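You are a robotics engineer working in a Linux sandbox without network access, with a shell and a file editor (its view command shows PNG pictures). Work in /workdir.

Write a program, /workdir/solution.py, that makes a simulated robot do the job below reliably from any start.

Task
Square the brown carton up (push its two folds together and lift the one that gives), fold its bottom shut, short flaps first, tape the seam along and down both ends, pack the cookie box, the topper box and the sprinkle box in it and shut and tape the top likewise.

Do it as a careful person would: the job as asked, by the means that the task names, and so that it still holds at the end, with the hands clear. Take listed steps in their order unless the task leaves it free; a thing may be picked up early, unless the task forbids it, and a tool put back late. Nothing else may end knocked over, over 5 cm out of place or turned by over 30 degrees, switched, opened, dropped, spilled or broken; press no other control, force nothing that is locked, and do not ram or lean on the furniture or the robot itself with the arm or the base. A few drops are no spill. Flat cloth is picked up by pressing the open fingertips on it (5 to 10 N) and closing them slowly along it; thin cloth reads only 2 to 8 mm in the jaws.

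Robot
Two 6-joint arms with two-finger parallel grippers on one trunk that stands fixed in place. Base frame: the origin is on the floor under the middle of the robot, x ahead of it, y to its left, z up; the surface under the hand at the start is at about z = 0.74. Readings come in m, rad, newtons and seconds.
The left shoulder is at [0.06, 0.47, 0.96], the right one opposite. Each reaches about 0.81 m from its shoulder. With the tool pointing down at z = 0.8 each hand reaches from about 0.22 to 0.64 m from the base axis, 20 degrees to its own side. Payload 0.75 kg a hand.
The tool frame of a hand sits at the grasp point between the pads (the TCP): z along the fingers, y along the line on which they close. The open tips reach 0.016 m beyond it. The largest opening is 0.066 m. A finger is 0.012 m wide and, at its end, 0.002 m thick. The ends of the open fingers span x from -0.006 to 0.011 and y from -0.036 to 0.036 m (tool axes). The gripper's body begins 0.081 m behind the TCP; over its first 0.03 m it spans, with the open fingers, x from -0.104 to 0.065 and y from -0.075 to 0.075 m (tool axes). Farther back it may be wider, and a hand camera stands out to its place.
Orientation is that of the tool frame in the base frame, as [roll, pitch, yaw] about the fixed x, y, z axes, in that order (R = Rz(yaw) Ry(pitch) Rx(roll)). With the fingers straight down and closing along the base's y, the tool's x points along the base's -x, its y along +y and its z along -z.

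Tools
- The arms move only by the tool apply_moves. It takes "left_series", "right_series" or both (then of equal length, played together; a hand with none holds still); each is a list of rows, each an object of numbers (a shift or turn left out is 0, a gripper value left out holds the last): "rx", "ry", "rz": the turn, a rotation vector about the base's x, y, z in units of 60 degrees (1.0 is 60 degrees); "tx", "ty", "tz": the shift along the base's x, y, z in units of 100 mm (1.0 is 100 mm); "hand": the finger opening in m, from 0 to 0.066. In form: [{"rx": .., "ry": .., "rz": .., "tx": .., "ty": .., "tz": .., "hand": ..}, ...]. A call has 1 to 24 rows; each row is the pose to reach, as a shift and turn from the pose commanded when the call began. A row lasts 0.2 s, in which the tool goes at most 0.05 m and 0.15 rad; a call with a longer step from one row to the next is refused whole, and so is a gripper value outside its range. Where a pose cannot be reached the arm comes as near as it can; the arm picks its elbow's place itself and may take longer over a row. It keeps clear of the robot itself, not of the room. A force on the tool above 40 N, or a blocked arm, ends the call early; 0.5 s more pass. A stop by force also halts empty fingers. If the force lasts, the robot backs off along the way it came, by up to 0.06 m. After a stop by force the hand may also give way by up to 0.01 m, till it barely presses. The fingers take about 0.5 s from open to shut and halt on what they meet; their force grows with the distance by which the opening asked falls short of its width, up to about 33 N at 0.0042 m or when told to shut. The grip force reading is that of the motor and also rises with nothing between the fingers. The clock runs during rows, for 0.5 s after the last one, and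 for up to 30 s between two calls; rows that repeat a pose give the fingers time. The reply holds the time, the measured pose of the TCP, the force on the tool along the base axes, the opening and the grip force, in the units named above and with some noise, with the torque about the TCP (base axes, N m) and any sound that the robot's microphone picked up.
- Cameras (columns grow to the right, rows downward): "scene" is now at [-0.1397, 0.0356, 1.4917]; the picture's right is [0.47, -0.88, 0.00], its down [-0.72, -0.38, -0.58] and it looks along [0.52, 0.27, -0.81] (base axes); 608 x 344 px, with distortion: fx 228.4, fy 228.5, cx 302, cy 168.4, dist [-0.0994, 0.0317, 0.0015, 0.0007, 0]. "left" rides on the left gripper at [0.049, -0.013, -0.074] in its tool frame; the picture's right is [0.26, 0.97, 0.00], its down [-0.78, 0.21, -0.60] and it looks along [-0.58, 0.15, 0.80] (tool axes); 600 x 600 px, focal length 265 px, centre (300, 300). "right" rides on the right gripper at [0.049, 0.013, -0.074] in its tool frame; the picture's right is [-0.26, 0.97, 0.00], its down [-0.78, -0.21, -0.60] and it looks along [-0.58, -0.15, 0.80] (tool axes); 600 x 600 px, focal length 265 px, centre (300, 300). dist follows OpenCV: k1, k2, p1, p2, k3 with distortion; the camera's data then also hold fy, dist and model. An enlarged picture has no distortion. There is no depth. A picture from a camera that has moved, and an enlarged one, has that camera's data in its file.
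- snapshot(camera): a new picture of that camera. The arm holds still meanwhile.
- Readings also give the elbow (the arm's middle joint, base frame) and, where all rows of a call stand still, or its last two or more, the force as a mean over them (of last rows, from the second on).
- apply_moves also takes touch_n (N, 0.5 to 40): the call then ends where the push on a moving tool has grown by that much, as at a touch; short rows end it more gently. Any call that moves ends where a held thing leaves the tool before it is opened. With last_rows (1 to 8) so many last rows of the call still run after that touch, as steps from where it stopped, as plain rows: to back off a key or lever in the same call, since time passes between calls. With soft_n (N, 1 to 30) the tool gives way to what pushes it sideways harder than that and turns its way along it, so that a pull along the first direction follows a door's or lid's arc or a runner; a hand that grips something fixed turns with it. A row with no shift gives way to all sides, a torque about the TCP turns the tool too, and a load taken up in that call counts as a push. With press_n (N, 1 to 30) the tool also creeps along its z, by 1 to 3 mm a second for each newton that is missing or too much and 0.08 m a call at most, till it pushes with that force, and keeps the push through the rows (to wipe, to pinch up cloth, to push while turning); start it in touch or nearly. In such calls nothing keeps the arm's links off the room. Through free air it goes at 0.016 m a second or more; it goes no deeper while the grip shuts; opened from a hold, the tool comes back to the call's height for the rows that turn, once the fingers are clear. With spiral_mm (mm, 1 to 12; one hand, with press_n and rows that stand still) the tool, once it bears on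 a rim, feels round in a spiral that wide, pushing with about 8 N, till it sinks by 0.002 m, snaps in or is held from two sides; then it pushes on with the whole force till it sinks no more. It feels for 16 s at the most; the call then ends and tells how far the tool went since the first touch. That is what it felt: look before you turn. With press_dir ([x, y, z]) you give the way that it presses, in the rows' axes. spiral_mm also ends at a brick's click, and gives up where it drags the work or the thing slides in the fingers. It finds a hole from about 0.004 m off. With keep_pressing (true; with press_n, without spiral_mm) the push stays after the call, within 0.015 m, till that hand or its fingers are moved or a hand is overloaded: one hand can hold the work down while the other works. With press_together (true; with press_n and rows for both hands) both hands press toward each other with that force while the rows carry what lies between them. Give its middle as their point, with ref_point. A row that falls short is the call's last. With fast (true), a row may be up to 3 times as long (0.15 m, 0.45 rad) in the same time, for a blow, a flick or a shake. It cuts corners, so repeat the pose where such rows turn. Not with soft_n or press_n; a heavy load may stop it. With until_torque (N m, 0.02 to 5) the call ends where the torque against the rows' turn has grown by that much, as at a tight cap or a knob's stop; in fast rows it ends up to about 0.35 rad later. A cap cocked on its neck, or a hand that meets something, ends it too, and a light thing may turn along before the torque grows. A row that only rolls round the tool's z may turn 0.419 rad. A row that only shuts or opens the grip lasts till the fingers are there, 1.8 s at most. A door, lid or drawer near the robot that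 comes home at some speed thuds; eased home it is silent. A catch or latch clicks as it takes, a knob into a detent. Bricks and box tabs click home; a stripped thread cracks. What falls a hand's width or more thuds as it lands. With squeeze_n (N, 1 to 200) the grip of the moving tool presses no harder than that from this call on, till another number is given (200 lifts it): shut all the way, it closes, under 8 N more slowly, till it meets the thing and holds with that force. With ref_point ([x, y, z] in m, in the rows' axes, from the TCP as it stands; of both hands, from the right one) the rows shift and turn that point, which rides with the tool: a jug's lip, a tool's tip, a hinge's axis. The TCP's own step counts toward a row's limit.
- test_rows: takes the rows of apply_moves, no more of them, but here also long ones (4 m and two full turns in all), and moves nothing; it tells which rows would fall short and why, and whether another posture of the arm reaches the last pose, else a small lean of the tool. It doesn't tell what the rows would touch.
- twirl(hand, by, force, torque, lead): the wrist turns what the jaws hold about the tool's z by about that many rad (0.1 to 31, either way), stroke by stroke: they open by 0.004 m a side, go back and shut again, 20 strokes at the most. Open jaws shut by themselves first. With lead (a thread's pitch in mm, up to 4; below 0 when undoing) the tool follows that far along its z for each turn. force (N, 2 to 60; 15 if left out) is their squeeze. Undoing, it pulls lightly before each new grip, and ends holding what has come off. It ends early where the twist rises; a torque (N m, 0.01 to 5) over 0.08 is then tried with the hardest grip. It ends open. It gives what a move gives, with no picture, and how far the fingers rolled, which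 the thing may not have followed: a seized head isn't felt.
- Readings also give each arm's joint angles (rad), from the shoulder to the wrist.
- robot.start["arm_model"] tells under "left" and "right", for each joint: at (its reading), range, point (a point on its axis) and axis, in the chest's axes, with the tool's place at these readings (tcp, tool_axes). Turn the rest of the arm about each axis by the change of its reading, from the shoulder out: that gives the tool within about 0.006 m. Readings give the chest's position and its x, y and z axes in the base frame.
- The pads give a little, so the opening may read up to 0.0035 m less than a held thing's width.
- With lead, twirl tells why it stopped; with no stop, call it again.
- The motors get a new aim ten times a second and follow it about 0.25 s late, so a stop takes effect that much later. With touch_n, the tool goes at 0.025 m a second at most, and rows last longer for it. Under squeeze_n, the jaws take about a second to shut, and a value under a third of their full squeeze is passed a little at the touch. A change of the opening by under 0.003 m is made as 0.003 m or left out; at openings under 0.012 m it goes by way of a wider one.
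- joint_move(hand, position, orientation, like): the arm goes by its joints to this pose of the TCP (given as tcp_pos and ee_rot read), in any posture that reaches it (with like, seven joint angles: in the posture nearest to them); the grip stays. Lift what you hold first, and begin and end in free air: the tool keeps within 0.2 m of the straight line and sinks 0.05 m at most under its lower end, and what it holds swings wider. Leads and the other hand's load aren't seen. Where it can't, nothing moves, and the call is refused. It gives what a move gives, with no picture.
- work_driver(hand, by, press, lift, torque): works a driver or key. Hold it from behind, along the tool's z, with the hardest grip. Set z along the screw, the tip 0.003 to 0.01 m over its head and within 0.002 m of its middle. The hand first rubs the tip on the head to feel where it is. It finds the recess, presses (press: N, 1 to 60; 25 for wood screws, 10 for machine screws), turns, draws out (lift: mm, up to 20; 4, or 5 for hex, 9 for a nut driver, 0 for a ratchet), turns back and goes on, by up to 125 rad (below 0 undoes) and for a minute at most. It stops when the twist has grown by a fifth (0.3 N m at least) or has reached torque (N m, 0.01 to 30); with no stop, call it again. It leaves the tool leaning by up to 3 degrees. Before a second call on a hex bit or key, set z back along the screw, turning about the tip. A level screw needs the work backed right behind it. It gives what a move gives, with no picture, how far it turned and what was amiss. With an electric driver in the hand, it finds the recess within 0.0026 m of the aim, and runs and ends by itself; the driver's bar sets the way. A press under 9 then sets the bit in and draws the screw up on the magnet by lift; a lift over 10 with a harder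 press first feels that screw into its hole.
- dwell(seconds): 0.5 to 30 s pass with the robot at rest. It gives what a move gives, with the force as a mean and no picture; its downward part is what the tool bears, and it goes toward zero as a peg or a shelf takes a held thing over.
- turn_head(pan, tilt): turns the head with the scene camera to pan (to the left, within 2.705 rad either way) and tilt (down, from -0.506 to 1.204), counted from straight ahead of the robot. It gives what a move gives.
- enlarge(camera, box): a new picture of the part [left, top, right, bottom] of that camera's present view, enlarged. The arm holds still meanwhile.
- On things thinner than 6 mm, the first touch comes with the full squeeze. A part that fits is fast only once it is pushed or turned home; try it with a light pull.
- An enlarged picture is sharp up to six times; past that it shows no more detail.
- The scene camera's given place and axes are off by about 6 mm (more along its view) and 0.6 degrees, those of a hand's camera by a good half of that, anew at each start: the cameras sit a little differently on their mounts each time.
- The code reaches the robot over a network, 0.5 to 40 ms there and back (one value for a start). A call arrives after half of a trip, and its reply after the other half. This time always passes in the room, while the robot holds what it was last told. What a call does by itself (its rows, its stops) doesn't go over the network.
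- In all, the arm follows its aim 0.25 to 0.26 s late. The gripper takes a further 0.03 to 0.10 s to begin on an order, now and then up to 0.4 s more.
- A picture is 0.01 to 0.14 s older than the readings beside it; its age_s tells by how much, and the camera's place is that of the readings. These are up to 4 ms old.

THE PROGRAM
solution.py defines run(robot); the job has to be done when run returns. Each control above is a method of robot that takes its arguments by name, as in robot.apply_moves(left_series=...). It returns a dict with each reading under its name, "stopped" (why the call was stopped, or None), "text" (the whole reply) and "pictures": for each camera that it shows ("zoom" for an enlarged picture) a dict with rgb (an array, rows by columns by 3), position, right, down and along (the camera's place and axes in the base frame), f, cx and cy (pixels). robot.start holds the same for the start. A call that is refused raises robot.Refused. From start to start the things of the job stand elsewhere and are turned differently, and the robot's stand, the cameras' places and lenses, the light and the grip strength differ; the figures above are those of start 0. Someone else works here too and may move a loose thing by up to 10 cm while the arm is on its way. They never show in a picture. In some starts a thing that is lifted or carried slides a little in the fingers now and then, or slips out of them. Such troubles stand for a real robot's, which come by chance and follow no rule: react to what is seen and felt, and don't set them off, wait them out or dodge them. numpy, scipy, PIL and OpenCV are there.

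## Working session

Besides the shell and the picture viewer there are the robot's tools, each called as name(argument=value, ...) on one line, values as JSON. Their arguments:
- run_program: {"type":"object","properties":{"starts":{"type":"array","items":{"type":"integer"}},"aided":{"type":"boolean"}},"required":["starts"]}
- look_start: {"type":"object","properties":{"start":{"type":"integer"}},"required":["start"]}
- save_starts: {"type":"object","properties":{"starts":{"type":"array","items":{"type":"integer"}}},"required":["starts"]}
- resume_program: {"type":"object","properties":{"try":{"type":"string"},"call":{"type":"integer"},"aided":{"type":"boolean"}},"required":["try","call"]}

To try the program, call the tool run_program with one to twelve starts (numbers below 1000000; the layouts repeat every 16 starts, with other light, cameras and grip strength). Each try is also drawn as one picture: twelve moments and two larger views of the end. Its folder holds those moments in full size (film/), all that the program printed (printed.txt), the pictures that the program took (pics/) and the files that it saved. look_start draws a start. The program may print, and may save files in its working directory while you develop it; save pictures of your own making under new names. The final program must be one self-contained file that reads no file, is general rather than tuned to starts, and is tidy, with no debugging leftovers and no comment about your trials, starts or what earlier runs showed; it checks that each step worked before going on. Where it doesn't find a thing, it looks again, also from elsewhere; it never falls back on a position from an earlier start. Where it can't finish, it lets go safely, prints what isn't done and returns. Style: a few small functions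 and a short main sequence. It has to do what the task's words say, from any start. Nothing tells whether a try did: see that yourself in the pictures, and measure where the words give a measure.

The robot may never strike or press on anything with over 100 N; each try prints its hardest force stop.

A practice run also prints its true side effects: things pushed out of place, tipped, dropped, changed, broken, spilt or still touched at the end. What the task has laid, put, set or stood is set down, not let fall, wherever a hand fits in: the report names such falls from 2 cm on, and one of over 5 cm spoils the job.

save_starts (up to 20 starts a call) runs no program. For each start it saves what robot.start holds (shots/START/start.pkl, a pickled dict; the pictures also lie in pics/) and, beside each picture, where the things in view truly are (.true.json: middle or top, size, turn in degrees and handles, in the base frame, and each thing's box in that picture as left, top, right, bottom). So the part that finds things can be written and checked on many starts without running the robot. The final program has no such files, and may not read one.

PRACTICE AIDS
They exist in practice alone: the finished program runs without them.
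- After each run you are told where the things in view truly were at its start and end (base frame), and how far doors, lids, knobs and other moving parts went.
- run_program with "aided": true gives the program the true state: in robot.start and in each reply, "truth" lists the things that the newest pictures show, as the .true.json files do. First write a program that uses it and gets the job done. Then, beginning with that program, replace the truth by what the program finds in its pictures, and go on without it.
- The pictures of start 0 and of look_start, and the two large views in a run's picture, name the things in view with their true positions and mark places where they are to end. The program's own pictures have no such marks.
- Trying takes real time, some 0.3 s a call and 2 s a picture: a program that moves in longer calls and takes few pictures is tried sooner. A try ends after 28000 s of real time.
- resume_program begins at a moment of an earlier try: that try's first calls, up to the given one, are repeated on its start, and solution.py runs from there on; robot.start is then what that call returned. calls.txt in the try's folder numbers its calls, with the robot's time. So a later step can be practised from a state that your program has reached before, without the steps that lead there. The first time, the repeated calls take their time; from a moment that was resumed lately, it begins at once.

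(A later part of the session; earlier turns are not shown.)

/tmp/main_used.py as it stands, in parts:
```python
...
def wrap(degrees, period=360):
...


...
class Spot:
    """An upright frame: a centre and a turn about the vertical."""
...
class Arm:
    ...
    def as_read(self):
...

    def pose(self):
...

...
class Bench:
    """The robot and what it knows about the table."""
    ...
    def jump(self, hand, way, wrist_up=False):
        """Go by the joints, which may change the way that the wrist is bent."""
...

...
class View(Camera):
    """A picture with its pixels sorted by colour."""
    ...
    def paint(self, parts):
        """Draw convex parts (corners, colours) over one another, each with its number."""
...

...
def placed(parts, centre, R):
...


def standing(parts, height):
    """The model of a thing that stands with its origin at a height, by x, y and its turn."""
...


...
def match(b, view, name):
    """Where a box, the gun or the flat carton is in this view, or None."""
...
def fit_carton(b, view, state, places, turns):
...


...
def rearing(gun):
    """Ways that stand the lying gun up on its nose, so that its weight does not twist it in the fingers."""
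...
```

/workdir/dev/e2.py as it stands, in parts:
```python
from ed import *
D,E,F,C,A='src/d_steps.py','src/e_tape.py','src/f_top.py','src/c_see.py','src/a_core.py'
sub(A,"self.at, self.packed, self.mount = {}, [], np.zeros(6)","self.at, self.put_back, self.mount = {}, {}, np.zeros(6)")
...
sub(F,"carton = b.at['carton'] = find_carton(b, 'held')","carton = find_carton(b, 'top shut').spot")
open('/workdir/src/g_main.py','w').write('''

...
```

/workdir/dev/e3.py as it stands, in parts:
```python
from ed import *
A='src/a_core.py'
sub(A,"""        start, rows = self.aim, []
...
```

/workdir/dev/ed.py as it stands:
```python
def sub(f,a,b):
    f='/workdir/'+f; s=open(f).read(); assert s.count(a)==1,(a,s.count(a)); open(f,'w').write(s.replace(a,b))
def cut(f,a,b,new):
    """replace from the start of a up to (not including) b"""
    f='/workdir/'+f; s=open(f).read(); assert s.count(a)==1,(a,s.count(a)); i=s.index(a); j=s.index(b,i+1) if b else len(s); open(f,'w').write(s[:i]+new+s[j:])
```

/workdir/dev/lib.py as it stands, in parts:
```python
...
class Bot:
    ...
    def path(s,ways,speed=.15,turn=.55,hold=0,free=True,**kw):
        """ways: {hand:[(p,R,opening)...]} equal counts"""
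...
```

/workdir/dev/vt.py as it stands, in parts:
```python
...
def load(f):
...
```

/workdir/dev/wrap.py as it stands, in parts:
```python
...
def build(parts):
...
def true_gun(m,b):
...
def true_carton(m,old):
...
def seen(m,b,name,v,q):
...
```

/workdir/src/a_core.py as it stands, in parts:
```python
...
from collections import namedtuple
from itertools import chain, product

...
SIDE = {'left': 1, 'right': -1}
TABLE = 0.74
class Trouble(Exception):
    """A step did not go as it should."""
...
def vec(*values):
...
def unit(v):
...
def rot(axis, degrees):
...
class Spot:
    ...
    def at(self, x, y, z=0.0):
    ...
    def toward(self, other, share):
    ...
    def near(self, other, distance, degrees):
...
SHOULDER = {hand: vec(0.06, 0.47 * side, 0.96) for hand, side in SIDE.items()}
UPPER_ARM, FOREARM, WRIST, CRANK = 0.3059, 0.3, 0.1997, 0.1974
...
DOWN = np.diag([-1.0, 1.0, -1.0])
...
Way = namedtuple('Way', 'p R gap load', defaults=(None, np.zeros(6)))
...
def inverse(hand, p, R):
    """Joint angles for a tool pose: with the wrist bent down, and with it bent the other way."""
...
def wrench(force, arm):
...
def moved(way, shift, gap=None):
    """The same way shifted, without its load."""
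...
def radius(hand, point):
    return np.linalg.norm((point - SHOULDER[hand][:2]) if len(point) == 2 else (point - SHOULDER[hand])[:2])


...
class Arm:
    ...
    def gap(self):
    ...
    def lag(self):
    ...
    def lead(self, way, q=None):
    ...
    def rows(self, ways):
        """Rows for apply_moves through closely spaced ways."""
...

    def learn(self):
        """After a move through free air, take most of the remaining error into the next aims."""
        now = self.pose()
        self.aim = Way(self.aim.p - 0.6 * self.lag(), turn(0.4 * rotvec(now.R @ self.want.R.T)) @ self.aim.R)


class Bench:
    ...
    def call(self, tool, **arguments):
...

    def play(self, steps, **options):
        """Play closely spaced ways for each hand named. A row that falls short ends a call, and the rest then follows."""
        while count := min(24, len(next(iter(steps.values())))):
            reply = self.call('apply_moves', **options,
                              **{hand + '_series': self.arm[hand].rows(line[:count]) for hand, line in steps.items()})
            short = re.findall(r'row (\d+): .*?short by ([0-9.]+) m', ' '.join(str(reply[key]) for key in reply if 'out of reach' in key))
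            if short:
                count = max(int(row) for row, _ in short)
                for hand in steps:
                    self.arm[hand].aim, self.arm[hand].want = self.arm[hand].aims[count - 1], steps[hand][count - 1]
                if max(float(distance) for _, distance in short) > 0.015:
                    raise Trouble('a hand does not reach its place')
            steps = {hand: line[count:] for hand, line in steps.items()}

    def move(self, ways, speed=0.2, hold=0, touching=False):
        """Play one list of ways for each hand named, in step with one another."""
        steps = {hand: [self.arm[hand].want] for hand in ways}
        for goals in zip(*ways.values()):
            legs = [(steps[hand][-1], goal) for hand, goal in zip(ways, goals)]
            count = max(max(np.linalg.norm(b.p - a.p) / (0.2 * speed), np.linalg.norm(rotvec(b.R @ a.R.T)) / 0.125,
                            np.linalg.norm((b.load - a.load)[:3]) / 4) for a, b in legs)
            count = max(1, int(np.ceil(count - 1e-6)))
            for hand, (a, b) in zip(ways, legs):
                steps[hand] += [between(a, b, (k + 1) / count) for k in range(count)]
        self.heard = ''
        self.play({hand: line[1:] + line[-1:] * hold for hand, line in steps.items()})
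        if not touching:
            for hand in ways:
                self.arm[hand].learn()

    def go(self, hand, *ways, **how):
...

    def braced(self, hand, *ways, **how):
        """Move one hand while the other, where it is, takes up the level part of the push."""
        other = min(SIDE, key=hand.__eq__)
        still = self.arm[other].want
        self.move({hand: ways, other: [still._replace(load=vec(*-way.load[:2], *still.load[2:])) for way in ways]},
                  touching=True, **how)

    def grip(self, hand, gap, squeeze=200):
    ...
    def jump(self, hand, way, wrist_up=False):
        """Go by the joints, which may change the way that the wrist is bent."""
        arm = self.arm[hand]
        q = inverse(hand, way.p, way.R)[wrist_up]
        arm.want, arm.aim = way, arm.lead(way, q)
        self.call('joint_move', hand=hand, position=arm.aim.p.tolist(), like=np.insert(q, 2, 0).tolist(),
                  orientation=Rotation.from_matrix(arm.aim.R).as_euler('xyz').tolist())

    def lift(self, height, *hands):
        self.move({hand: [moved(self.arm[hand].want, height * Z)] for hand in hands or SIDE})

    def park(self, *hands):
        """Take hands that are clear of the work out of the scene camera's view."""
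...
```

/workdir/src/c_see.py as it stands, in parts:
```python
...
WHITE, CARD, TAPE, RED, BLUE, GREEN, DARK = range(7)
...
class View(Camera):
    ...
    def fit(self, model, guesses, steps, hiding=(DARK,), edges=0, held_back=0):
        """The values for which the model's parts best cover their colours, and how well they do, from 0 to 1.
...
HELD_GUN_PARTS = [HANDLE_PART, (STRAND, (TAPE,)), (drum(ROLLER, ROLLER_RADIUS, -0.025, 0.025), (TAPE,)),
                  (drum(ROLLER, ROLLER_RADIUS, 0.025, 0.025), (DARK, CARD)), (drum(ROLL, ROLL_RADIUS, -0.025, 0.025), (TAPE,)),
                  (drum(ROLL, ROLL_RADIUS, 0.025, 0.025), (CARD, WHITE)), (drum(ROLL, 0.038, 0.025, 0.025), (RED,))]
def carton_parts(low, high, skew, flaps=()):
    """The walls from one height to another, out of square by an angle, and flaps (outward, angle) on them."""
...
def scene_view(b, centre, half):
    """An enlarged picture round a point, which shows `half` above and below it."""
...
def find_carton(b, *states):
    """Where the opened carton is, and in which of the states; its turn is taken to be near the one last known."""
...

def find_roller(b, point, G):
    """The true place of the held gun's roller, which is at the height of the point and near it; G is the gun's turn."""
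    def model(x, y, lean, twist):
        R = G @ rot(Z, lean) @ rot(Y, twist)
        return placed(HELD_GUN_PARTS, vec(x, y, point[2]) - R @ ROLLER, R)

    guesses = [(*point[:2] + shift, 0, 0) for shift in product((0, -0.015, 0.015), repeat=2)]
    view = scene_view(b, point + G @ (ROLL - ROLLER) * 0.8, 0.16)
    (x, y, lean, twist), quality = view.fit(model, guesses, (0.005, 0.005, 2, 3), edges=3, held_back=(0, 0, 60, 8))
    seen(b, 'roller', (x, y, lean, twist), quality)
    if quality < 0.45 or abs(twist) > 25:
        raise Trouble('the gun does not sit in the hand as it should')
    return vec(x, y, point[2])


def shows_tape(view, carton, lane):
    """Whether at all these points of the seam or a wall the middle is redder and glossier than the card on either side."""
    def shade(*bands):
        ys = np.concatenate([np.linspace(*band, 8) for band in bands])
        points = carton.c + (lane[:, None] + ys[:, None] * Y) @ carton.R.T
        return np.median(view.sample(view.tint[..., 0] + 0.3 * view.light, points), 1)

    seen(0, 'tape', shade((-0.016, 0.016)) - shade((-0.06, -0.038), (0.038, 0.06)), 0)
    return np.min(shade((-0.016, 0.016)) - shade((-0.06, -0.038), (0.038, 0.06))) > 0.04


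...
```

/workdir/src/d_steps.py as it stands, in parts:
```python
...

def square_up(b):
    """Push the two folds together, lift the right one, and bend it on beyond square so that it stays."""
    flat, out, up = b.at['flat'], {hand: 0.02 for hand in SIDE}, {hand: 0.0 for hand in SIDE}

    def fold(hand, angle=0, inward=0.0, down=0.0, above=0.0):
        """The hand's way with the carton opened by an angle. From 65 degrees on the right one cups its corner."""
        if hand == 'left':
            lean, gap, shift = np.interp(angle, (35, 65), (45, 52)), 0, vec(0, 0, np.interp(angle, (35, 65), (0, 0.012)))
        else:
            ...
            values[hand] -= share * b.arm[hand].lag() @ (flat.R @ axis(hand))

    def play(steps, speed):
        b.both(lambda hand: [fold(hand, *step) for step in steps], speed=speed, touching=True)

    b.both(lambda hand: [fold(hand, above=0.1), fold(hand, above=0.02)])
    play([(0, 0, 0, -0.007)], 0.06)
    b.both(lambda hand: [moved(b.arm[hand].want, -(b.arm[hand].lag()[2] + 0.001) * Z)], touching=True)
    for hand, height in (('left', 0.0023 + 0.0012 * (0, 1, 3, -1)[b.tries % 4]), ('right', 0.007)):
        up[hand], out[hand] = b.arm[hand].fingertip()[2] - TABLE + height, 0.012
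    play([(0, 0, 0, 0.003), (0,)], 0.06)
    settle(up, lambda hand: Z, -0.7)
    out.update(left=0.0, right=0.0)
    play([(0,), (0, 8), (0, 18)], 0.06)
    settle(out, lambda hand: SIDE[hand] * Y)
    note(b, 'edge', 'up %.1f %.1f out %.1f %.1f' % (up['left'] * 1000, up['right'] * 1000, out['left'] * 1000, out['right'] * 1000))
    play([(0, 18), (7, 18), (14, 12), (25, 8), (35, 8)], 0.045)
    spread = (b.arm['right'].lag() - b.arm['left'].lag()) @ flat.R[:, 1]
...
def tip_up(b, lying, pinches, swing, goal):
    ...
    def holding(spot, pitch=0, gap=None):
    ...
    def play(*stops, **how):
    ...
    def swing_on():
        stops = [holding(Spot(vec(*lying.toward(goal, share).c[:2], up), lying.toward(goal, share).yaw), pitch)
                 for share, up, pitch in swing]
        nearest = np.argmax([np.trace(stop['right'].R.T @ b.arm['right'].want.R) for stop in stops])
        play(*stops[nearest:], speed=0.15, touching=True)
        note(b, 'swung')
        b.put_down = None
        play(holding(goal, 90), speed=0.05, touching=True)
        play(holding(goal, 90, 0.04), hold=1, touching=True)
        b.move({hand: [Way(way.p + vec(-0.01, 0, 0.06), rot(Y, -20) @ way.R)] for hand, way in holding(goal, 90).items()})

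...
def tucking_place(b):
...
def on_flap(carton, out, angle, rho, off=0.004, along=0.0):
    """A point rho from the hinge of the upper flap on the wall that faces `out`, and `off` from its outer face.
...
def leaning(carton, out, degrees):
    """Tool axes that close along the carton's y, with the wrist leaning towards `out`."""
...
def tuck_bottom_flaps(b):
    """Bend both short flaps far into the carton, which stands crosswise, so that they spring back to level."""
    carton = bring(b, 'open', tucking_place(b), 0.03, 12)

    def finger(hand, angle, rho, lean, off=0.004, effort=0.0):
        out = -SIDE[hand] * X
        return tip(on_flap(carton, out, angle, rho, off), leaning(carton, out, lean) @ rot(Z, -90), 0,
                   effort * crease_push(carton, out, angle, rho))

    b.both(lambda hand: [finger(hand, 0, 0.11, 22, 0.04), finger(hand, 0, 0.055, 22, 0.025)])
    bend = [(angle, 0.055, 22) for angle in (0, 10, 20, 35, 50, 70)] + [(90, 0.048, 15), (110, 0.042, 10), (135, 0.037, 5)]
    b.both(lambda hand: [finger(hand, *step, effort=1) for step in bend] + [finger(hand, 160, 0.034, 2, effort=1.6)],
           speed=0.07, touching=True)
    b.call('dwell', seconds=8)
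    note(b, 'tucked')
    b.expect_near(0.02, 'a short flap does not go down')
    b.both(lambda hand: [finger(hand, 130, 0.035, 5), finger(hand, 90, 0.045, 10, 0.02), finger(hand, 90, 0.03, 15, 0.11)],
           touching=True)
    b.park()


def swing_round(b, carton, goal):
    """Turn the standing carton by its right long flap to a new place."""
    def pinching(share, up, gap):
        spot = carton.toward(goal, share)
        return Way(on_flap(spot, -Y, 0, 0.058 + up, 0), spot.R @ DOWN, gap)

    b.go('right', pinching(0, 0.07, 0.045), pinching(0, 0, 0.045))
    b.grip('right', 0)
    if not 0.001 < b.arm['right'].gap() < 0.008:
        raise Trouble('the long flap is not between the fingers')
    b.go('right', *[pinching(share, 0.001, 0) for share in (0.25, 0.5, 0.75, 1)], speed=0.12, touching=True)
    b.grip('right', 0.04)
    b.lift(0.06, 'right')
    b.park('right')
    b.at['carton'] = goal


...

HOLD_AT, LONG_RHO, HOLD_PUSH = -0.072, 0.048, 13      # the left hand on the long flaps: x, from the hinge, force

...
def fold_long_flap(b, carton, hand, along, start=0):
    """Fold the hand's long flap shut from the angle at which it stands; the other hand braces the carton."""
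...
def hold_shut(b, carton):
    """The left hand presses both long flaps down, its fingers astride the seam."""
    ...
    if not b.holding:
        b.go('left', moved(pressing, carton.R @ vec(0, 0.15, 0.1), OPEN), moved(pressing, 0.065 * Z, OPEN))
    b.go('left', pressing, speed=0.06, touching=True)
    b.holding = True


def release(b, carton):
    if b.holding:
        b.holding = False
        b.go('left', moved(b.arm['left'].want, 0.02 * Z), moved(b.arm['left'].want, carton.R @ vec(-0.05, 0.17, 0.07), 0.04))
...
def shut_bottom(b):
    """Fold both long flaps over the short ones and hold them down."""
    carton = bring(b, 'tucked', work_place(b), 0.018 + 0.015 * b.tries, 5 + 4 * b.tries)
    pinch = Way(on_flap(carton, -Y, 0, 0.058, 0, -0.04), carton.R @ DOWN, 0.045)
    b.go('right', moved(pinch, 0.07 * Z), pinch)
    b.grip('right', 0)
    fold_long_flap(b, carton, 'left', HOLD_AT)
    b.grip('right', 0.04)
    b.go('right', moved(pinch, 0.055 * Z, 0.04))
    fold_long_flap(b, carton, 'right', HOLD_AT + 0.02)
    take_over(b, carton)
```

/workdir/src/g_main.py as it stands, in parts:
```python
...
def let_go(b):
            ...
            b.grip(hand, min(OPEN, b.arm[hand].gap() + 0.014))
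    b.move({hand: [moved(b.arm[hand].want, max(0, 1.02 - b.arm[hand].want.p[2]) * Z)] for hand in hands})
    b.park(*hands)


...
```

```bash
cd /workdir; cat > dev/v10.py <<'E'
import sys; sys.path.insert(0,'/workdir/dev')
from vt import *
import re,types
from multiprocessing import Pool
def one(job):
    r,n,stop=job
    f=glob.glob(f'{r}/see/{n:03d}_*z.pkl')[0]; d=load(f); v=m.View(d['pic'],d['mount']['scene']); c=m.Spot(*d['at']['carton'])
    a=m.Arm('right',d['read']); a.offset=d['off']['right']; b=types.SimpleNamespace(arm={'right':a},at={'carton':c},splay=0)
    wrap.G.truth=d['truth']
    if 'red tape gun' not in d['truth']: return
    gc,G_=wrap.true_gun(m,b); k=wrap.true_carton(m,c); tr=gc+G_@m.ROLLER
    G=a.pose().R@m.GUN_GRIP.R.T; point=c.at(stop[0]/1000,-.045*(stop[2]==-35),m.ABOVE)
    if abs(tr[2]-point[2])>.008: return
    def model(x,y,lean,twist):
        R=G@m.rot(m.Z,lean)@m.rot(m.Y,twist); return m.placed(m.HELD_GUN_PARTS,m.vec(x,y,point[2])-R@m.ROLLER,R)
    guesses=[(*point[:2]+s,0,0) for s in m.product((0,-.015,.015),repeat=2)]
    val,q=v.fit(model,guesses,(.005,.005,2,3),edges=3,held_back=(0,0,60,8))
    R=G@m.rot(m.Z,val[2])@m.rot(m.Y,val[3]); found=m.vec(*val[:2],point[2])
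    hide=cv2.dilate(v.paint(model(*val)),np.ones((9,9)))>0; v.colour[hide]=m.DARK
    state='bottom shut' if c.c[2]>.8 else 'top shut'; t=time.time()
    s=m.fit_carton(b,v,state,[c.c],[0])
    rel=lambda p,c:((p-c.c)@c.R*1000)[:2]
    return r[-2:],n,stop[2],state[0],rel(found,c)-rel(tr,k),rel(found,s.spot)-rel(tr,k),m.wrap(s.spot.yaw-k.yaw),s.quality,np.degrees(G_[:,2]@k.R)[[0,2]],np.degrees(R[:,2]@s.spot.R)[[0,2]],np.degrees(G[:,2]@s.spot.R)[[0,2]],time.time()-t
jobs=[]
for r in sorted(glob.glob('runs/062_*')):
    for l in open(r+'/log.txt'):
        x=re.match(r'\[(\d+)\] felt top \[(.*?)\]',l)
        if x: jobs.append((r,int(x.group(1)),list(map(int,x.group(2).split()))))
with Pool(2) as p: R=[x for x in p.map(one,jobs) if x]
pickle.dump(R,open('/tmp/v10.pkl','wb'))
for lean in(-35,0,80):
  for st in 'bt':
    S=[x for x in R if x[2]==lean and x[3]==st]; A=np.array([[*x[4],*x[5],x[6],x[7],*(x[9]-x[8]),*(x[10]-x[8])] for x in S])
    print(lean,st,len(S),'old xy, new xy, yaw, q, cant seen, cant unseen\n  mean',A.mean(0).round(1),'\n  std ',A.std(0).round(1),'\n  min ',A.min(0).round(1),'\n  max ',A.max(0).round(1))
E
time python dev/v10.py
```

```text
-35 b 12 old xy, new xy, yaw, q, cant seen, cant unseen
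  mean [-2.2 -4.6  0.5 -4.   0.2  1.   0.7  1.4 -0.1  0.2] 
  std  [1.3 3.7 4.  3.3 1.5 0.1 1.9 0.8 1.7 1.2] 
  min  [ -3.9 -12.5  -2.4 -10.7  -4.3   0.8  -1.    0.5  -2.4  -2.3] 
  max  [ 0.4  1.7 13.1  3.3  2.3  1.   6.7  3.2  4.5  2.6]
-35 t 8 old xy, new xy, yaw, q, cant seen, cant unseen
  mean [-1.8 -5.2 -0.5 -6.3  1.   0.9  0.4  2.   0.4  2. ] 
  std  [4.  4.4 5.6 5.7 0.6 0.1 0.8 0.8 1.4 1.8] 
  min  [ -6.  -15.4 -12.  -20.1   0.2   0.8  -0.7   1.1  -1.6   0.2] 
  max  [ 5.8 -1.5  6.1 -0.   2.   1.   1.4  3.9  3.2  5.4]
0 b 28 old xy, new xy, yaw, q, cant seen, cant unseen
  mean [ 2.7  7.   2.7  0.6  2.4  0.9 -2.5  0.  -2.4  2.1] 
  std  [7.4 6.7 8.8 3.5 3.7 0.1 3.7 0.8 3.7 2.6] 
  min  [ -7.   -7.7 -30.1  -7.1  -3.1   0.8 -14.4  -1.6 -14.3  -3.2] 
  max  [27.9 17.5 24.2  9.2 14.4  1.   3.1  1.8  3.1  7.7]
0 t 10 old xy, new xy, yaw, q, cant seen, cant unseen
  mean [-0.4 -0.1  5.4 -1.3  0.5  0.9 -0.5  0.2 -0.5  2.9] 
  std  [3.8 5.3 2.9 4.1 0.4 0.1 0.4 1.  0.4 1.8] 
  min  [ -7.9 -11.   -0.6 -11.6  -0.2   0.8  -1.1  -1.1  -1.    0.8] 
  max  [6.9 7.6 9.  3.7 1.  1.  0.1 2.1 0.1 5.9]
80 b 14 old xy, new xy, yaw, q, cant seen, cant unseen
  mean [10.1  3.5  7.6  1.3 -0.1  1.   0.9 -0.1  0.1 -0. ] 
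  std  [4.4 3.9 5.8 2.8 0.5 0.  1.2 0.2 3.6 0.6] 
  min  [ 0.2 -8.7 -9.5 -6.  -0.9  0.8 -1.3 -0.6 -7.4 -1. ] 
  max  [17.7  7.6 14.4  5.2  1.   1.   3.4  0.3  6.1  1.3]
80 t 12 old xy, new xy, yaw, q, cant seen, cant unseen
  mean [ 4.5  1.3  8.3 -0.3 -0.3  0.9  0.6 -0.  -0.2  0.1] 
  std  [4.3 3.1 5.2 2.5 0.4 0.  1.2 0.3 1.7 0.4] 
  min  [-2.6 -5.2  0.8 -6.  -1.2  0.9 -0.8 -0.6 -3.5 -0.6] 
  max  [13.   5.3 19.7  3.7  0.4  1.   3.   0.2  2.9  0.8]
real	1m12.963s
user	2m15.116s
sys	0m0.682s
```

```bash
cd /workdir; python - <<'E'
s=open('dev/v10.py').read()
s=s.replace("""    s=m.fit_carton(b,v,state,[c.c],[0])
""","""    pickle.dump((v.colour,v.edges,found,tr,(k.c,k.yaw),(c.c,c.yaw),state,stop[2],f),open(f'/tmp/rc_{r[-2:]}_{n}.pkl','wb')); return
""").replace("pickle.dump(R,open('/tmp/v10.pkl','wb'))","sys.exit()")
open('dev/v10b.py','w').write(s)
E
python dev/v10b.py; cat > dev/v11.py <<'E'
import sys; sys.path.insert(0,'/workdir/dev')
from vt import *
from multiprocessing import Pool
SET=[((0,0,0),0),((40,40,150),0),((100,100,300),0),((40,40,150),3)]
def one(g):
    col,edges,found,tr,k,c,state,lean,f=pickle.load(open(g,'rb')); d=load(f); v=m.View(d['pic'],d['mount']['scene']); v.colour=col; k,c=m.Spot(*k),m.Spot(*c)
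    v.edges=edges*(cv2.dilate(np.uint8(col==m.DARK),np.ones((3,3)))==0)
    rel=lambda p,c:((p-c.c)@c.R*1000)[:2]; o=[]
    for hb,e in SET:
        val,q=v.fit(m.standing(m.SHAPES[state][2](0),c.c[2]),[(*c.c[:2],c.yaw)],(.01,.01,3),held_back=hb,edges=e)
        s=m.Spot(m.vec(*val[:2],c.c[2]),val[2]); o.append([*(rel(found,s)-rel(tr,k)),m.wrap(s.yaw-k.yaw)])
    return lean,state[0],np.array(o),g
with Pool(2) as p: R=p.map(one,sorted(glob.glob('/tmp/rc_*.pkl')))
for lean in(-35,0,80):
  for st in 'bt':
    A=np.array([x[2] for x in R if x[0]==lean and x[1]==st]); print(lean,st,len(A))
    for j in range(len(SET)): print('   ',SET[j],'mean',A[:,j].mean(0).round(1),'std',A[:,j].std(0).round(1),'max',np.abs(A[:,j]-A[:,j].mean(0)).max(0).round(1))
E
time python dev/v11.py
```

```text
-35 b 12
    ((0, 0, 0), 0) mean [-0.6 -4.8  0.9] std [2.2 2.6 1.6] max [4.8 5.4 4.9]
    ((40, 40, 150), 0) mean [ 0.3 -4.9  0.1] std [1.6 2.6 0.4] max [3.  5.2 0.6]
    ((100, 100, 300), 0) mean [ 0.4 -4.9 -0. ] std [1.5 2.7 0.5] max [2.9 5.4 0.9]
    ((40, 40, 150), 3) mean [-0.2 -5.   0.3] std [1.6 2.7 0.4] max [3.6 5.7 1. ]
-35 t 8
    ((0, 0, 0), 0) mean [-0.6 -6.4  0.8] std [5.4 5.6 0.6] max [11.2 13.6  1. ]
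    ((40, 40, 150), 0) mean [ 0.5 -5.9  0.5] std [5.2 5.2 0.7] max [ 9.6 12.5  1.4]
    ((100, 100, 300), 0) mean [ 0.1 -5.9  0.5] std [5.3 5.2 0.6] max [ 9.8 12.4  1.1]
    ((40, 40, 150), 3) mean [ 0.2 -5.4  0.8] std [5.3 5.7 0.7] max [ 9.6 13.4  1. ]
0 b 28
    ((0, 0, 0), 0) mean [ 6.6 -0.4  2.4] std [8.1 3.2 3.1] max [29.   7.1  6.9]
    ((40, 40, 150), 0) mean [ 4.5 -1.1 -0.4] std [7.3 3.  1. ] max [27.2  6.9  2.2]
    ((100, 100, 300), 0) mean [ 4.6 -0.9 -0.4] std [7.2 3.  0.8] max [26.9  7.   1.4]
    ((40, 40, 150), 3) mean [ 4.6 -1.  -0.1] std [7.3 3.  1. ] max [27.4  6.5  2. ]
0 t 10
    ((0, 0, 0), 0) mean [ 5.4 -1.2  0.5] std [3.3 3.8 0.4] max [6.6 9.7 0.6]
    ((40, 40, 150), 0) mean [ 5.2 -0.9  0.1] std [3.2 4.3 0.5] max [ 6.7 11.   0.9]
    ((100, 100, 300), 0) mean [ 4.9 -0.6  0. ] std [2.7 3.9 0.5] max [5.8 9.7 1. ]
    ((40, 40, 150), 3) mean [ 5.8 -0.4  0.1] std [2.8 3.6 0.4] max [4.9 8.5 0.7]
80 b 14
    ((0, 0, 0), 0) mean [ 9.9  0.7 -0.1] std [4.6 2.7 0.3] max [12.5  7.   0.8]
    ((40, 40, 150), 0) mean [10.   0.6 -0.2] std [4.  2.6 0.4] max [10.7  6.3  0.8]
    ((100, 100, 300), 0) mean [10.1  0.8 -0.1] std [3.2 2.7 0.6] max [8.3 6.6 1.2]
    ((40, 40, 150), 3) mean [10.3  1.5 -0.1] std [4.1 2.6 0.4] max [10.9  7.   0.6]
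80 t 12
    ((0, 0, 0), 0) mean [ 8.4 -0.2 -0.2] std [5.2 2.7 0.2] max [11.5  6.3  0.5]
    ((40, 40, 150), 0) mean [ 8.1 -0.2 -0.2] std [5.  2.8 0.3] max [10.6  6.3  0.6]
    ((100, 100, 300), 0) mean [7.7 0.  0.1] std [4.9 3.2 0.6] max [9.1 6.7 1.7]
    ((40, 40, 150), 3) mean [9.5 1.8 0. ] std [4.9 3.  0.5] max [11.   5.6  0.8]
real	0m21.737s
user	0m39.585s
sys	0m0.574s
```

```bash
cd /workdir; for r in runs/05[6-9]_* runs/06[012]_*; do grep -h "edge:\|opened 35" $r/log.txt 2>/dev/null | sed -e 's/.* up /up /' -e 's/.*opened 35:.*\(lw[0-9]*\|Bw[0-9]*\).* spread/ \1 spread/' -e 's/.*opened 35.* spread/ spread/' | tr '\n' ' ' | sed "s|^|${r:5} |"; echo; done | grep spread | cut -c1-250; sed -n '/edge:/,/opened 65/p' runs/062_start36/log.txt | cut -c1-170
```

```text
056_start1 up 4.6 9.9 out 0.8 2.7  lw36 spread -0.9 
056_start13 up 8.2 7.0 out 0.2 -2.1  lw37 spread -2.8 
056_start14 up 6.8 4.1 out 2.9 1.4  lw7 spread 14.0 up 7.7 3.6 out 2.1 2.2  lw38 spread -4.3 
056_start2 up -0.9 9.2 out 4.0 -0.3  lw38 spread -3.2 
056_start24 up -2.0 8.4 out -0.1 -1.1  lw38 spread -3.2 
059_start0 up 6.3 9.2 out -3.1 -3.3  lw37 spread -1.5 
059_start3 up 7.7 8.4 out -2.8 -3.3  lw2 spread 17.4 up 8.7 7.0 out -3.1 -3.4  lw37 spread -0.8 
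059_start4 up 6.3 7.2 out -3.0 -3.7  lw37 spread -2.4 
059_start9 up 5.5 7.3 out -1.9 -3.6  lw37 spread -2.6 
060_start16 up 3.4 9.8 out -2.0 -4.0  lw37 spread -2.1 
060_start19 up 6.5 7.6 out -1.8 -4.2  lw37 spread -2.0 
060_start20 up 7.2 5.2 out -1.8 -5.0  lw36 spread -1.1 
060_start21 up 6.7 6.2 out -2.0 -2.6  lw37 spread -3.1 
060_start22 up 8.3 10.6 out -2.2 -2.5  lw38 spread -3.3 
060_start25 up 6.8 9.4 out -2.6 -4.2  lw37 spread -1.8 
061_start24 up 6.2 7.2 out -1.9 -3.7  lw37 spread -1.9 
061_start25 up 6.4 10.4 out -3.0 -4.4  lw37 spread -1.9 
061_start26 up 5.6 7.5 out -2.9 -4.3  lw37 spread -1.8 
061_start28 up 7.3 7.0 out -0.6 -3.1  lw37 spread -3.6 
061_start31 up 6.7 7.9 out -2.9 -2.2  lw36 spread -1.3 
062_start22 up 8.2 10.7 out -1.5 -1.9  lw2 spread 16.4 up 10.5 10.2 out -29.0 -37.8  lw2 spread -33.5 up 6.4 10.2 out -1.9 -2.4  lw38 spread -2.7 
062_start24 up 7.3 6.1 out -2.0 -3.3  lw38 spread -3.5 
062_start26 up 6.2 8.1 out -2.7 -4.1  lw36 spread -1.5 
062_start31 up 7.0 9.1 out -2.2 -2.7  lw37 spread -2.4 
062_start32 up 6.5 8.1 out -2.6 -4.9  lw35 spread 0.2 
062_start33 up 7.2 9.7 out -0.6 -1.1  lw37 spread -1.8 
062_start34 up 7.7 6.8 out -2.2 -2.6  lw37 spread -1.9 
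062_start35 up 5.1 8.7 out -2.9 -4.5  lw37 spread -2.4 
062_start36 up 5.9 6.8 out -3.5 -3.6  lw2 spread 16.3 up 7.7 7.2 out -0.7 -6.6  lw2 spread 15.5 up 10.3 5.5 out -29.0 -38.0  lw2 spread -38.8 up 5.4 6.4 out -1.7 -5.4  lw37 spread -2.4 
062_start37 up 5.6 7.0 out -0.6 -3.8  lw37 spread -2.7 
062_start39 up 6.6 11.5 out -3.4 -6.2  lw37 spread -0.3 
062_start43 up 4.7 6.9 out 2.2 0.1  lw35 spread 1.9 
[51 76s] edge: Bw178 lw2 c=[420 60 748] y1 t90 l[1 4 -3]w0 r[-3 -4 -2]w0 up 5.9 6.8 out -3.5 -3.6
[52 79s] opened 35: Bw178 lw2 c=[428 67 787] y2 t90 l[-3 -2 -3]w0 r[-16 15 0]w0 spread 16.3
Trouble: the carton did not open
[54 83s] trouble: Bw178 lw2 c=[421 60 748] y1 t90 l[4 3 -2]w0 r[-2 -1 -1]w0 
 see[57] flat [421 58]0 q0.98 err[1 -2]0.0
[62 94s] edge: Bw178 lw2 c=[422 64 748] y-2 t90 l[-2 1 -1]w0 r[-2 -7 -1]w0 up 7.7 7.2 out -0.7 -6.6
[63 97s] opened 35: Bw178 lw2 c=[429 74 790] y1 t90 l[-5 -4 -1]w0 r[-13 11 -4]w0 spread 15.5
Trouble: the carton did not open
[65 102s] trouble: Bw178 lw2 c=[422 65 748] y-0 t90 l[-1 -2 1]w0 r[-2 -3 -2]w0 
 see[68] flat [422 63]-1 q0.98 err[0 -3]-0.5
[73 113s] edge: Bw178 lw2 c=[421 82 748] y-2 t90 l[11 29 -6]w0 r[14 -38 -10]w0 up 10.3 5.5 out -29.0 -38.0
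[74 117s] opened 35: Bw178 lw2 c=[421 82 748] y-2 t90 l[4 19 -4]w0 r[10 -20 -6]w0 spread -38.8
Trouble: the carton did not open
[75 118s] trouble: Bw178 lw2 c=[421 83 748] y-3 t90 l[-3 1 -3]w0 r[-1 1 -4]w0 
 see[78] flat [421 81]-2 q0.98 err[0 -2]-0.4
 see[78] topper [522 289]-8 q0.84 err[2 -2]2.9
[80 126s] pressed: Bw178 lw2 c=[421 83 748] y-33 t90 l[7 -1 2]w0 r[2 4 2]w0 
[81 128s] drawn: Bw178 lw2 c=[413 65 748] y0 t90 l[4 -4 5]w0 r[-1 1 0]w0 
 see[84] flat [413 63]-1 q0.98 err[1 -1]-0.7
[89 140s] edge: Bw178 lw2 c=[414 68 748] y-2 t90 l[-3 2 0]w0 r[-2 -5 -2]w0 up 5.4 6.4 out -1.7 -5.4
[90 143s] opened 35: Bw143 lw37 c=[415 84 789] y-4 t90 l[-5 -1 0]w0 r[-3 -4 -4]w0 spread -2.4
[91 145s] opened 65: Bw110 lw70 c=[416 112 819] y-1 t90 l[-1 1 1]w0 r[-2 -3 -3]w0 
```

```bash
cd /workdir/dev; cp -r ../src ../src_062; python - <<'E'
from ed import *
# core
cut('src/a_core.py','    def play(self, steps, **options):','    def move(self',
'''    def play(self, steps, **options):
        """Play closely spaced ways for each hand named. A row that falls short ends a call, and the rest then follows."""
        while count := min(24, len(next(iter(steps.values())))):
            reply = self.call('apply_moves', **options,
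                              **{hand + '_series': self.arm[hand].rows(line[:count]) for hand, line in steps.items()})
            short = {key.split()[0]: re.findall(r'row (\\d+): .*?short by ([0-9.]+) m', str(text))[-1]
                     for key, text in reply.items() if 'out of reach' in key and 'short by' in str(text)}
            if short:
                count = max(int(row) for row, _ in short.values())
                for hand, line in steps.items():
                    self.arm[hand].ended(count, line[count - 1], float(short.get(hand, (0, 0))[1]))
                if max(float(distance) for _, distance in short.values()) > 0.015:
                    for hand in short:
                        self.arm[hand].want = self.arm[hand].pose()
                    raise Trouble('a hand does not reach its place')
            steps = {hand: line[count:] for hand, line in steps.items()}

''')
sub('src/a_core.py','''    def learn(self):''','''    def ended(self, row, way, short):
        """The rows ended early, at this way or short of it by a distance."""
        self.want, self.aim = way, self.aims[row - 1]
        self.aim = moved(self.aim, -short * unit(self.lag()))

    def learn(self):''')
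sub('src/a_core.py','''    def braced(self, hand, *ways, **how):
        """Move one hand while the other, where it is, takes up the level part of the push."""''','''    def braced(self, hand, *ways, share=1.0, **how):
        """Move one hand while the other, where it is, takes up a share of the level part of the push."""''')
sub('src/a_core.py','vec(*-way.load[:2], *still.load[2:])','vec(*-share * way.load[:2], *still.load[2:])')
sub('src/a_core.py','''    return np.linalg.norm((point - SHOULDER[hand][:2]) if len(point) == 2 else (point - SHOULDER[hand])[:2])
''','''    return np.linalg.norm((point - SHOULDER[hand])[:2])


def within_reach(hand, way):
    """The way, drawn towards the shoulder as far as it takes."""
    wrist = way.p - WRIST * way.R[:, 2] - SHOULDER[hand]
    room = np.sqrt(max(0.01, 0.575 ** 2 - wrist[2] ** 2))
    return moved(way, min(0, room / np.hypot(*wrist[:2]) - 1) * wrist * (1, 1, 0))
''')
sub('src/a_core.py','''        self.move({hand: [moved(self.arm[hand].want, height * Z)] for hand in hands or SIDE})''',
'''        self.move({hand: [within_reach(hand, moved(self.arm[hand].want, height * Z))] for hand in hands or SIDE})''')
sub('src/g_main.py','''    b.move({hand: [moved(b.arm[hand].want, max(0, 1.02 - b.arm[hand].want.p[2]) * Z)] for hand in hands})
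''','''    for height in (0.05, 0.2):
        b.lift(np.clip(1.0 - min(b.arm[hand].want.p[2] for hand in hands), 0, height), *hands)
''')
# vision
cut('src/c_see.py','def find_roller(b, point, G):','def shows_tape',
'''def find_roller(b, point, G):
    """The true place and turn of the held gun's roller, which is at the height of the point and near it, turned about as G.

    The carton's place is brought up to date from the same picture.
    """
    def turned(lean, twist):
        return G @ rot(Z, lean) @ rot(Y, twist)

    def model(x, y, *angles):
        return placed(HELD_GUN_PARTS, vec(x, y, point[2]) - turned(*angles) @ ROLLER, turned(*angles))

    carton, guesses = b.at['carton'], [(*point[:2] + shift, 0, 0) for shift in product((0, -0.015, 0.015), repeat=2)]
    view = scene_view(b, point + G @ (ROLL - ROLLER) * 0.8, 0.16)
    gun, quality = view.fit(model, guesses, (0.005, 0.005, 2, 3), edges=3, held_back=(0, 0, 60, 8))
    seen(b, 'roller', gun, quality)
    if quality < 0.45 or abs(gun[3]) > 25:
        raise Trouble('the gun does not sit in the hand as it should')
    view.colour[cv2.dilate(view.paint(model(*gun)), np.ones((9, 9))) > 0] = DARK
    (x, y, yaw), _ = view.fit(standing(carton_parts(TABLE - carton.c[2], LID, 0), carton.c[2]), [(*carton.c[:2], carton.yaw)],
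                              (0.01, 0.01, 3), held_back=(100, 100, 300))
    b.at['carton'] = Spot(vec(x, y, carton.c[2]), yaw)
    return vec(*gun[:2], point[2]), turned(*gun[2:])


''')
# steps
sub('src/d_steps.py','''    for hand, height in (('left', 0.0023 + 0.0012 * (0, 1, 3, -1)[b.tries % 4]), ('right', 0.007)):
''','''    for hand, height in zip(SIDE, TIP_HEIGHTS[b.tries % len(TIP_HEIGHTS)]):
''')
sub('src/d_steps.py','''def square_up(b):''','''# The left and the right fingertip above the table as they push the folds; a carton that stays flat is met otherwise next time.
TIP_HEIGHTS = np.array([(2.1, 7.4), (1.3, 8.2), (2.9, 7.4), (1.0, 6.6), (2.1, 8.8)]) / 1000


def square_up(b):''')
sub('src/d_steps.py','''        b.move({hand: [Way(way.p + vec(-0.01, 0, 0.06), rot(Y, -20) @ way.R)] for hand, way in holding(goal, 90).items()})''',
'''        b.move({hand: [within_reach(hand, Way(way.p + vec(-0.01, 0, 0.06), rot(Y, -20) @ way.R))]
                for hand, way in holding(goal, 90).items()})''')
cut('src/d_steps.py','def swing_round(b, carton, goal):','HOLD_AT, LONG_RHO',
'''def pinching(carton, hand, angle=0, along=0.0, push=0 * Z):
    """The way of a hand whose fingers lie on both faces of its long flap."""
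    out = SIDE[hand] * Y
    return Way(on_flap(carton, out, angle, 0.058, 0, along), leaning(carton, out, -angle), None, wrench(push, 0 * Z))


def pinch(b, hand, way):
    b.go(hand, moved(way, 0.02 * Z - 0.05 * way.R[:, 2], 0.045), moved(way, -0.035 * way.R[:, 2]), way)
    b.grip(hand, 0)
    if not 0.001 < b.arm[hand].gap() < 0.008:
        raise Trouble('the long flap is not between the fingers')


def unpinch(b, hand):
    b.grip(hand, 0.04)
    b.go(hand, moved(b.arm[hand].want, -0.055 * b.arm[hand].want.R[:, 2]))


def bring(b, state, goal, distance, degrees):
    """Draw the standing carton by its right long flap till it is near the goal, and tell how it stands."""
    for _ in range(4):
        sight = find_carton(b, state)
        if sight.spot.near(goal, distance, degrees):
            return sight
        angle = sight.flaps[1] if sight.flaps[1] < -12 and state == 'upright' else 0
        ways = [pinching(sight.spot.toward(goal, share), 'right', angle) for share in np.linspace(0, 1, 5)]
        pinch(b, 'right', ways[0])
        b.go('right', *[moved(way, 0.001 * Z) for way in ways[1:]], speed=0.12, touching=True)
        b.at['carton'] = goal
        unpinch(b, 'right')
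        b.park('right')
    raise Trouble('the carton does not follow the hand')


''')
sub('src/d_steps.py',"carton = bring(b, 'open', tucking_place(b), 0.03, 12)","carton = bring(b, 'open', tucking_place(b), 0.03, 12).spot")
sub('src/d_steps.py',"""0.018 + 0.015 * b.tries, 5 + 4 * b.tries)
    pinch = Way(on_flap(carton, -Y, 0, 0.058, 0, -0.04), carton.R @ DOWN, 0.045)
    b.go('right', moved(pinch, 0.07 * Z), pinch)
    b.grip('right', 0)
    fold_long_flap(b, carton, 'left', HOLD_AT)
    b.grip('right', 0.04)
    b.go('right', moved(pinch, 0.055 * Z, 0.04))
""","""0.018 + 0.015 * b.tries, 5 + 4 * b.tries).spot
    pinch(b, 'right', pinching(carton, 'right', 0, -0.04))
    fold_long_flap(b, carton, 'left', HOLD_AT)
    unpinch(b, 'right')
""")
sub('src/d_steps.py',"""    b.go('left', pressing, speed=0.06, touching=True)
    b.holding = True
""","""    b.go('left', pressing, speed=0.06, touching=True)
    b.holding, arm = True, b.arm['left']
    if arm.lag()[2] < -0.005:
        arm.aim = moved(arm.aim, max(-0.008, arm.lag()[2]) * Z)
        b.arm['left'].want = pressing
        b.call('apply_moves', left_series=[{'tz': 0.0}])
""") if 0 else None
E
grep -n "def learn" -A5 ../src/a_core.py
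```

```text
223:    def learn(self):
224-        """After a move through free air, take most of the remaining error into the next aims."""
225-        now = self.pose()
226-        self.aim = Way(self.aim.p - 0.6 * self.lag(), turn(0.4 * rotvec(now.R @ self.want.R.T)) @ self.aim.R)
227-
228-
```

```bash
cd /workdir; cat > solution.py <<'E'
import sys; sys.path.insert(0,'/workdir/dev')
import wrap,re,numpy as np
def run(robot):
    m=wrap.build('abcdefg'); m.note=lambda *a:None; m.seen=lambda *a:None
    b=m.Bench(robot); b.park(); L=b.arm['left']; R=b.arm['right']
    g=[t for t in robot.start['truth'] if t['name']=='red tape gun'][0]; gun=m.Spot(g['centre'],g['yaw'])
    def P(tag): print(tag,'L',np.round(L.as_read().p*1000,1),'aim',np.round(L.aim.p*1000,1),'R',np.round(R.as_read().p*1000,1),'aim',np.round(R.aim.p*1000,1))
    def T(f):
        try: f()
        except m.Trouble as e: print(str(e)[:150])
    b.go('left',m.Way(m.vec(.48,.2,.9),m.DOWN),touching=True); P('left out')
    w=m.rearing(gun); b.grip('right',.05); b.jump('right',m.moved(w[0],.12*m.Z),wrist_up=True); P('jumped')
    b.go('right',m.moved(w[0],.06*m.Z)); b.go('right',w[0],speed=.08); b.grip('right',0,1.5); b.call('dwell',seconds=2); P('gripped')
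    T(lambda:b.go('right',m.moved(w[0],.1*m.Z),speed=.05,touching=True)); P('slipped')
    b.call('dwell',seconds=1); P('dwelt')
    b.lift(.08,'right'); b.park('right'); P('parked')
    b.go('left',m.Way(m.vec(.48,.2,.9),m.DOWN),touching=True); P('left again')
    b.grip('right',0)
    b.go('right',m.Way(m.vec(.3,-.2,.8),m.DOWN)); P('over')
    T(lambda:b.go('right',m.Way(m.vec(.3,-.2,.69),m.DOWN),speed=.05)); P('force')
    b.call('dwell',seconds=1); P('dwelt')
    b.go('left',m.Way(m.vec(.48,.2,.9),m.DOWN),touching=True); P('left again')
    b.go('right',m.Way(m.vec(.3,-.2,.8),m.DOWN),touching=True); P('over')
E
```

```text
(no output)
```

run_program(starts=[43], aided=true)

```text
start 43: the program crashed; ended at 23 s after 12 calls; force stops 0; side effects: tape gun is still touched; picture: runs/064_start43/film.png
truly, at the start (base frame, m): brown carton middle [0.423, 0.14, 0.742], turned -90.0 degrees; cookie box middle [0.619, 0.215, 0.759], turned -132.0 degrees; brown carton inside top [0.381, 0.14, 0.818], turned -90.0 degrees; topper box middle [0.625, 0.426, 0.757], turned 88.0 degrees; sprinkle box middle [0.505, -0.179, 0.758], turned 169.0 degrees; brown carton back bottom flap middle [0.337, -0.01, 0.751], turned to 0.0 degrees (shut 90.0, open 0.0); brown carton back wall middle [0.423, -0.01, 0.751], turned to 178.0 degrees (shut 90.0, open 0.0); brown carton back top flap middle [0.509, -0.01, 0.751], turned to 0.0 degrees (shut 90.0, open 0.0); brown carton left wall middle [0.423, 0.175, 0.748], turned to 2.0 degrees (shut 90.0, open 0.0); brown carton left bottom flap middle [0.341, 0.175, 0.748], turned to 0.0 degrees (shut 90.0, open 0.0); brown carton left top flap middle [0.505, 0.175, 0.748], turned to 0.0 degrees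 (shut 90.0, open 0.0); brown carton front bottom flap middle [0.337, 0.14, 0.742], turned to 0.0 degrees (shut 90.0, open 0.0); brown carton front top flap middle [0.509, 0.14, 0.742], turned to 0.0 degrees (shut 90.0, open 0.0); red tape gun middle [0.452, -0.321, 0.769], turned 10.0 degrees
truly, at the end (base frame, m): brown carton middle [0.423, 0.14, 0.742], turned -90.0 degrees; cookie box middle [0.619, 0.215, 0.759], turned -132.0 degrees; brown carton inside top [0.381, 0.14, 0.818], turned -90.0 degrees; topper box middle [0.625, 0.426, 0.757], turned 88.0 degrees; sprinkle box middle [0.505, -0.179, 0.758], turned 169.0 degrees; red tape gun middle [0.444, -0.33, 0.881], turned 8.0 degrees; brown carton left top flap middle [0.505, 0.175, 0.748], turned to 0.0 degrees (shut 90.0, open 0.0); brown carton left wall middle [0.423, 0.175, 0.748], turned to 2.0 degrees (shut 90.0, open 0.0); brown carton front top flap middle [0.509, 0.14, 0.742], turned to 0.0 degrees (shut 90.0, open 0.0); brown carton left bottom flap middle [0.341, 0.175, 0.748], turned to 0.0 degrees (shut 90.0, open 0.0); brown carton front bottom flap middle [0.337, 0.14, 0.742], turned to 0.0 degrees (shut 90.0, open 0.0); small dropper bottle middle [0.358, -0.529, 0.773], turned -115.0 degrees; brown carton back top flap middle [0.509, -0.01, 0.751], turned to 0.0 degrees (shut 90.0, open 0.0); brown carton back wall middle [0.423, -0.01, 0.751], turned to 178.0 degrees (shut 90.0, open 0.0); small dropper bottle middle [0.398, -0.571, 0.773], turned -90.0 degrees; brown carton right top flap middle [0.505, -0.045, 0.744], turned to -0.0 degrees (shut 90.0, open 0.0)
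truly, parts that move: brown carton back bottom flap turns from 90 (shut) to 0 (open) degrees: 0 at the start, 0 to 0 on the way, 0 at the end; brown carton back wall turns from 90 (shut) to 0 (open) degrees: 178 at the start, 178 to 178 on the way, 178 at the end; brown carton back top flap turns from 90 (shut) to 0 (open) degrees: 0 at the start, 0 to 0 on the way, 0 at the end; brown carton left wall turns from 90 (shut) to 0 (open) degrees: 2 at the start, 2 to 2 on the way, 2 at the end; brown carton left bottom flap turns from 90 (shut) to 0 (open) degrees: 0 at the start, 0 to 0 on the way, 0 at the end; brown carton left top flap turns from 90 (shut) to 0 (open) degrees: 0 at the start, 0 to 0 on the way, 0 at the end; brown carton front bottom flap turns from 90 (shut) to 0 (open) degrees: 0 at the start, 0 to 0 on the way, 0 at the end; brown carton front top flap turns from 90 (shut) to 0 (open) degrees: 0 at the start, 0 to 0 on the way, 0 at the end
left out L [480.1 200.2 903.8] aim [482.9 195.9 909.2] R [ 298.2 -400.8 1050.6] aim [ 297.2 -402.1 1049.6]
jumped L [481.1 199.1 903.8] aim [482.9 195.9 909.2] R [ 415.8 -346.9  883.8] aim [ 421.9 -347.7  889.8]
gripped L [481.5 198.6 904. ] aim [482.9 195.9 909.2] R [ 414.4 -347.8  761.4] aim [ 416.5 -348.4  765.1]
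slipped L [481.5 198.4 904. ] aim [482.9 195.9 909.2] R [ 415.5 -348.6  860.4] aim [ 423.8 -347.1  877.5]
dwelt L [481.6 198.3 903.9] aim [482.9 195.9 909.2] R [ 415.8 -348.6  860.8] aim [ 423.8 -347.1  877.5]
Traceback (most recent call last):
  File "solution.py", line 16, in run
    b.lift(.08,'right'); b.park('right'); P('parked')
                         ~~~~~~^^^^^^^^^
  File "main_used.py", line 321, in park
    self.jump(hand, *ways.pop(hand))
    ~~~~~~~~~^^^^^^^^^^^^^^^^^^^^^^^
  File "main_used.py", line 310, in jump
    self.call('joint_move', hand=hand, position=arm.aim.p.tolist(), like=np.insert(q, 2, 0).tolist(),
    ~~~~~~~~~^^^^^^^^^^^^^^^^^^^^^^^^^^^^^^^^^^^^^^^^^^^^^^^^^^^^^^^^^^^^^^^^^^^^^^^^^^^^^^^^^^^^^^^^
  File "main_used.py", line 241, in call
    reply = getattr(self.robot, tool)(**arguments)
Refused: it found no way there; nothing moved
```

```bash
cd /workdir/dev; python - <<'E'
from ed import *
cut('src/a_core.py','''        arm = self.arm[hand]
        q = inverse(hand, way.p, way.R)[wrist_up]''','    def lift(','''        q, arm = inverse(hand, way.p, way.R)[wrist_up], self.arm[hand]
        aim = copy(arm).lead(way, q)
        self.call('joint_move', hand=hand, position=aim.p.tolist(), like=np.insert(q, 2, 0).tolist(),
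                  orientation=Rotation.from_matrix(aim.R).as_euler('xyz').tolist())
        arm.want, arm.aim = way, arm.lead(way, q)

''')
sub('src/a_core.py','from itertools','from copy import copy\nfrom itertools')
s=open('/workdir/solution.py').read()
s=s.replace("w=m.rearing(gun);","w=[m.moved(m.rearing(gun)[0],gun.R@m.vec(-.09,0,.041))];").replace("b.grip('right',0,1.5)","b.grip('right',0,3)").replace("m.moved(w[0],.1*m.Z),speed=.05","m.moved(w[0],.15*m.Z),speed=.1").replace("b.lift(.08,'right');","b.grip('right',.05); b.lift(.08,'right');")
open('/workdir/solution.py','w').write(s)
E
```

```text
(no output)
```

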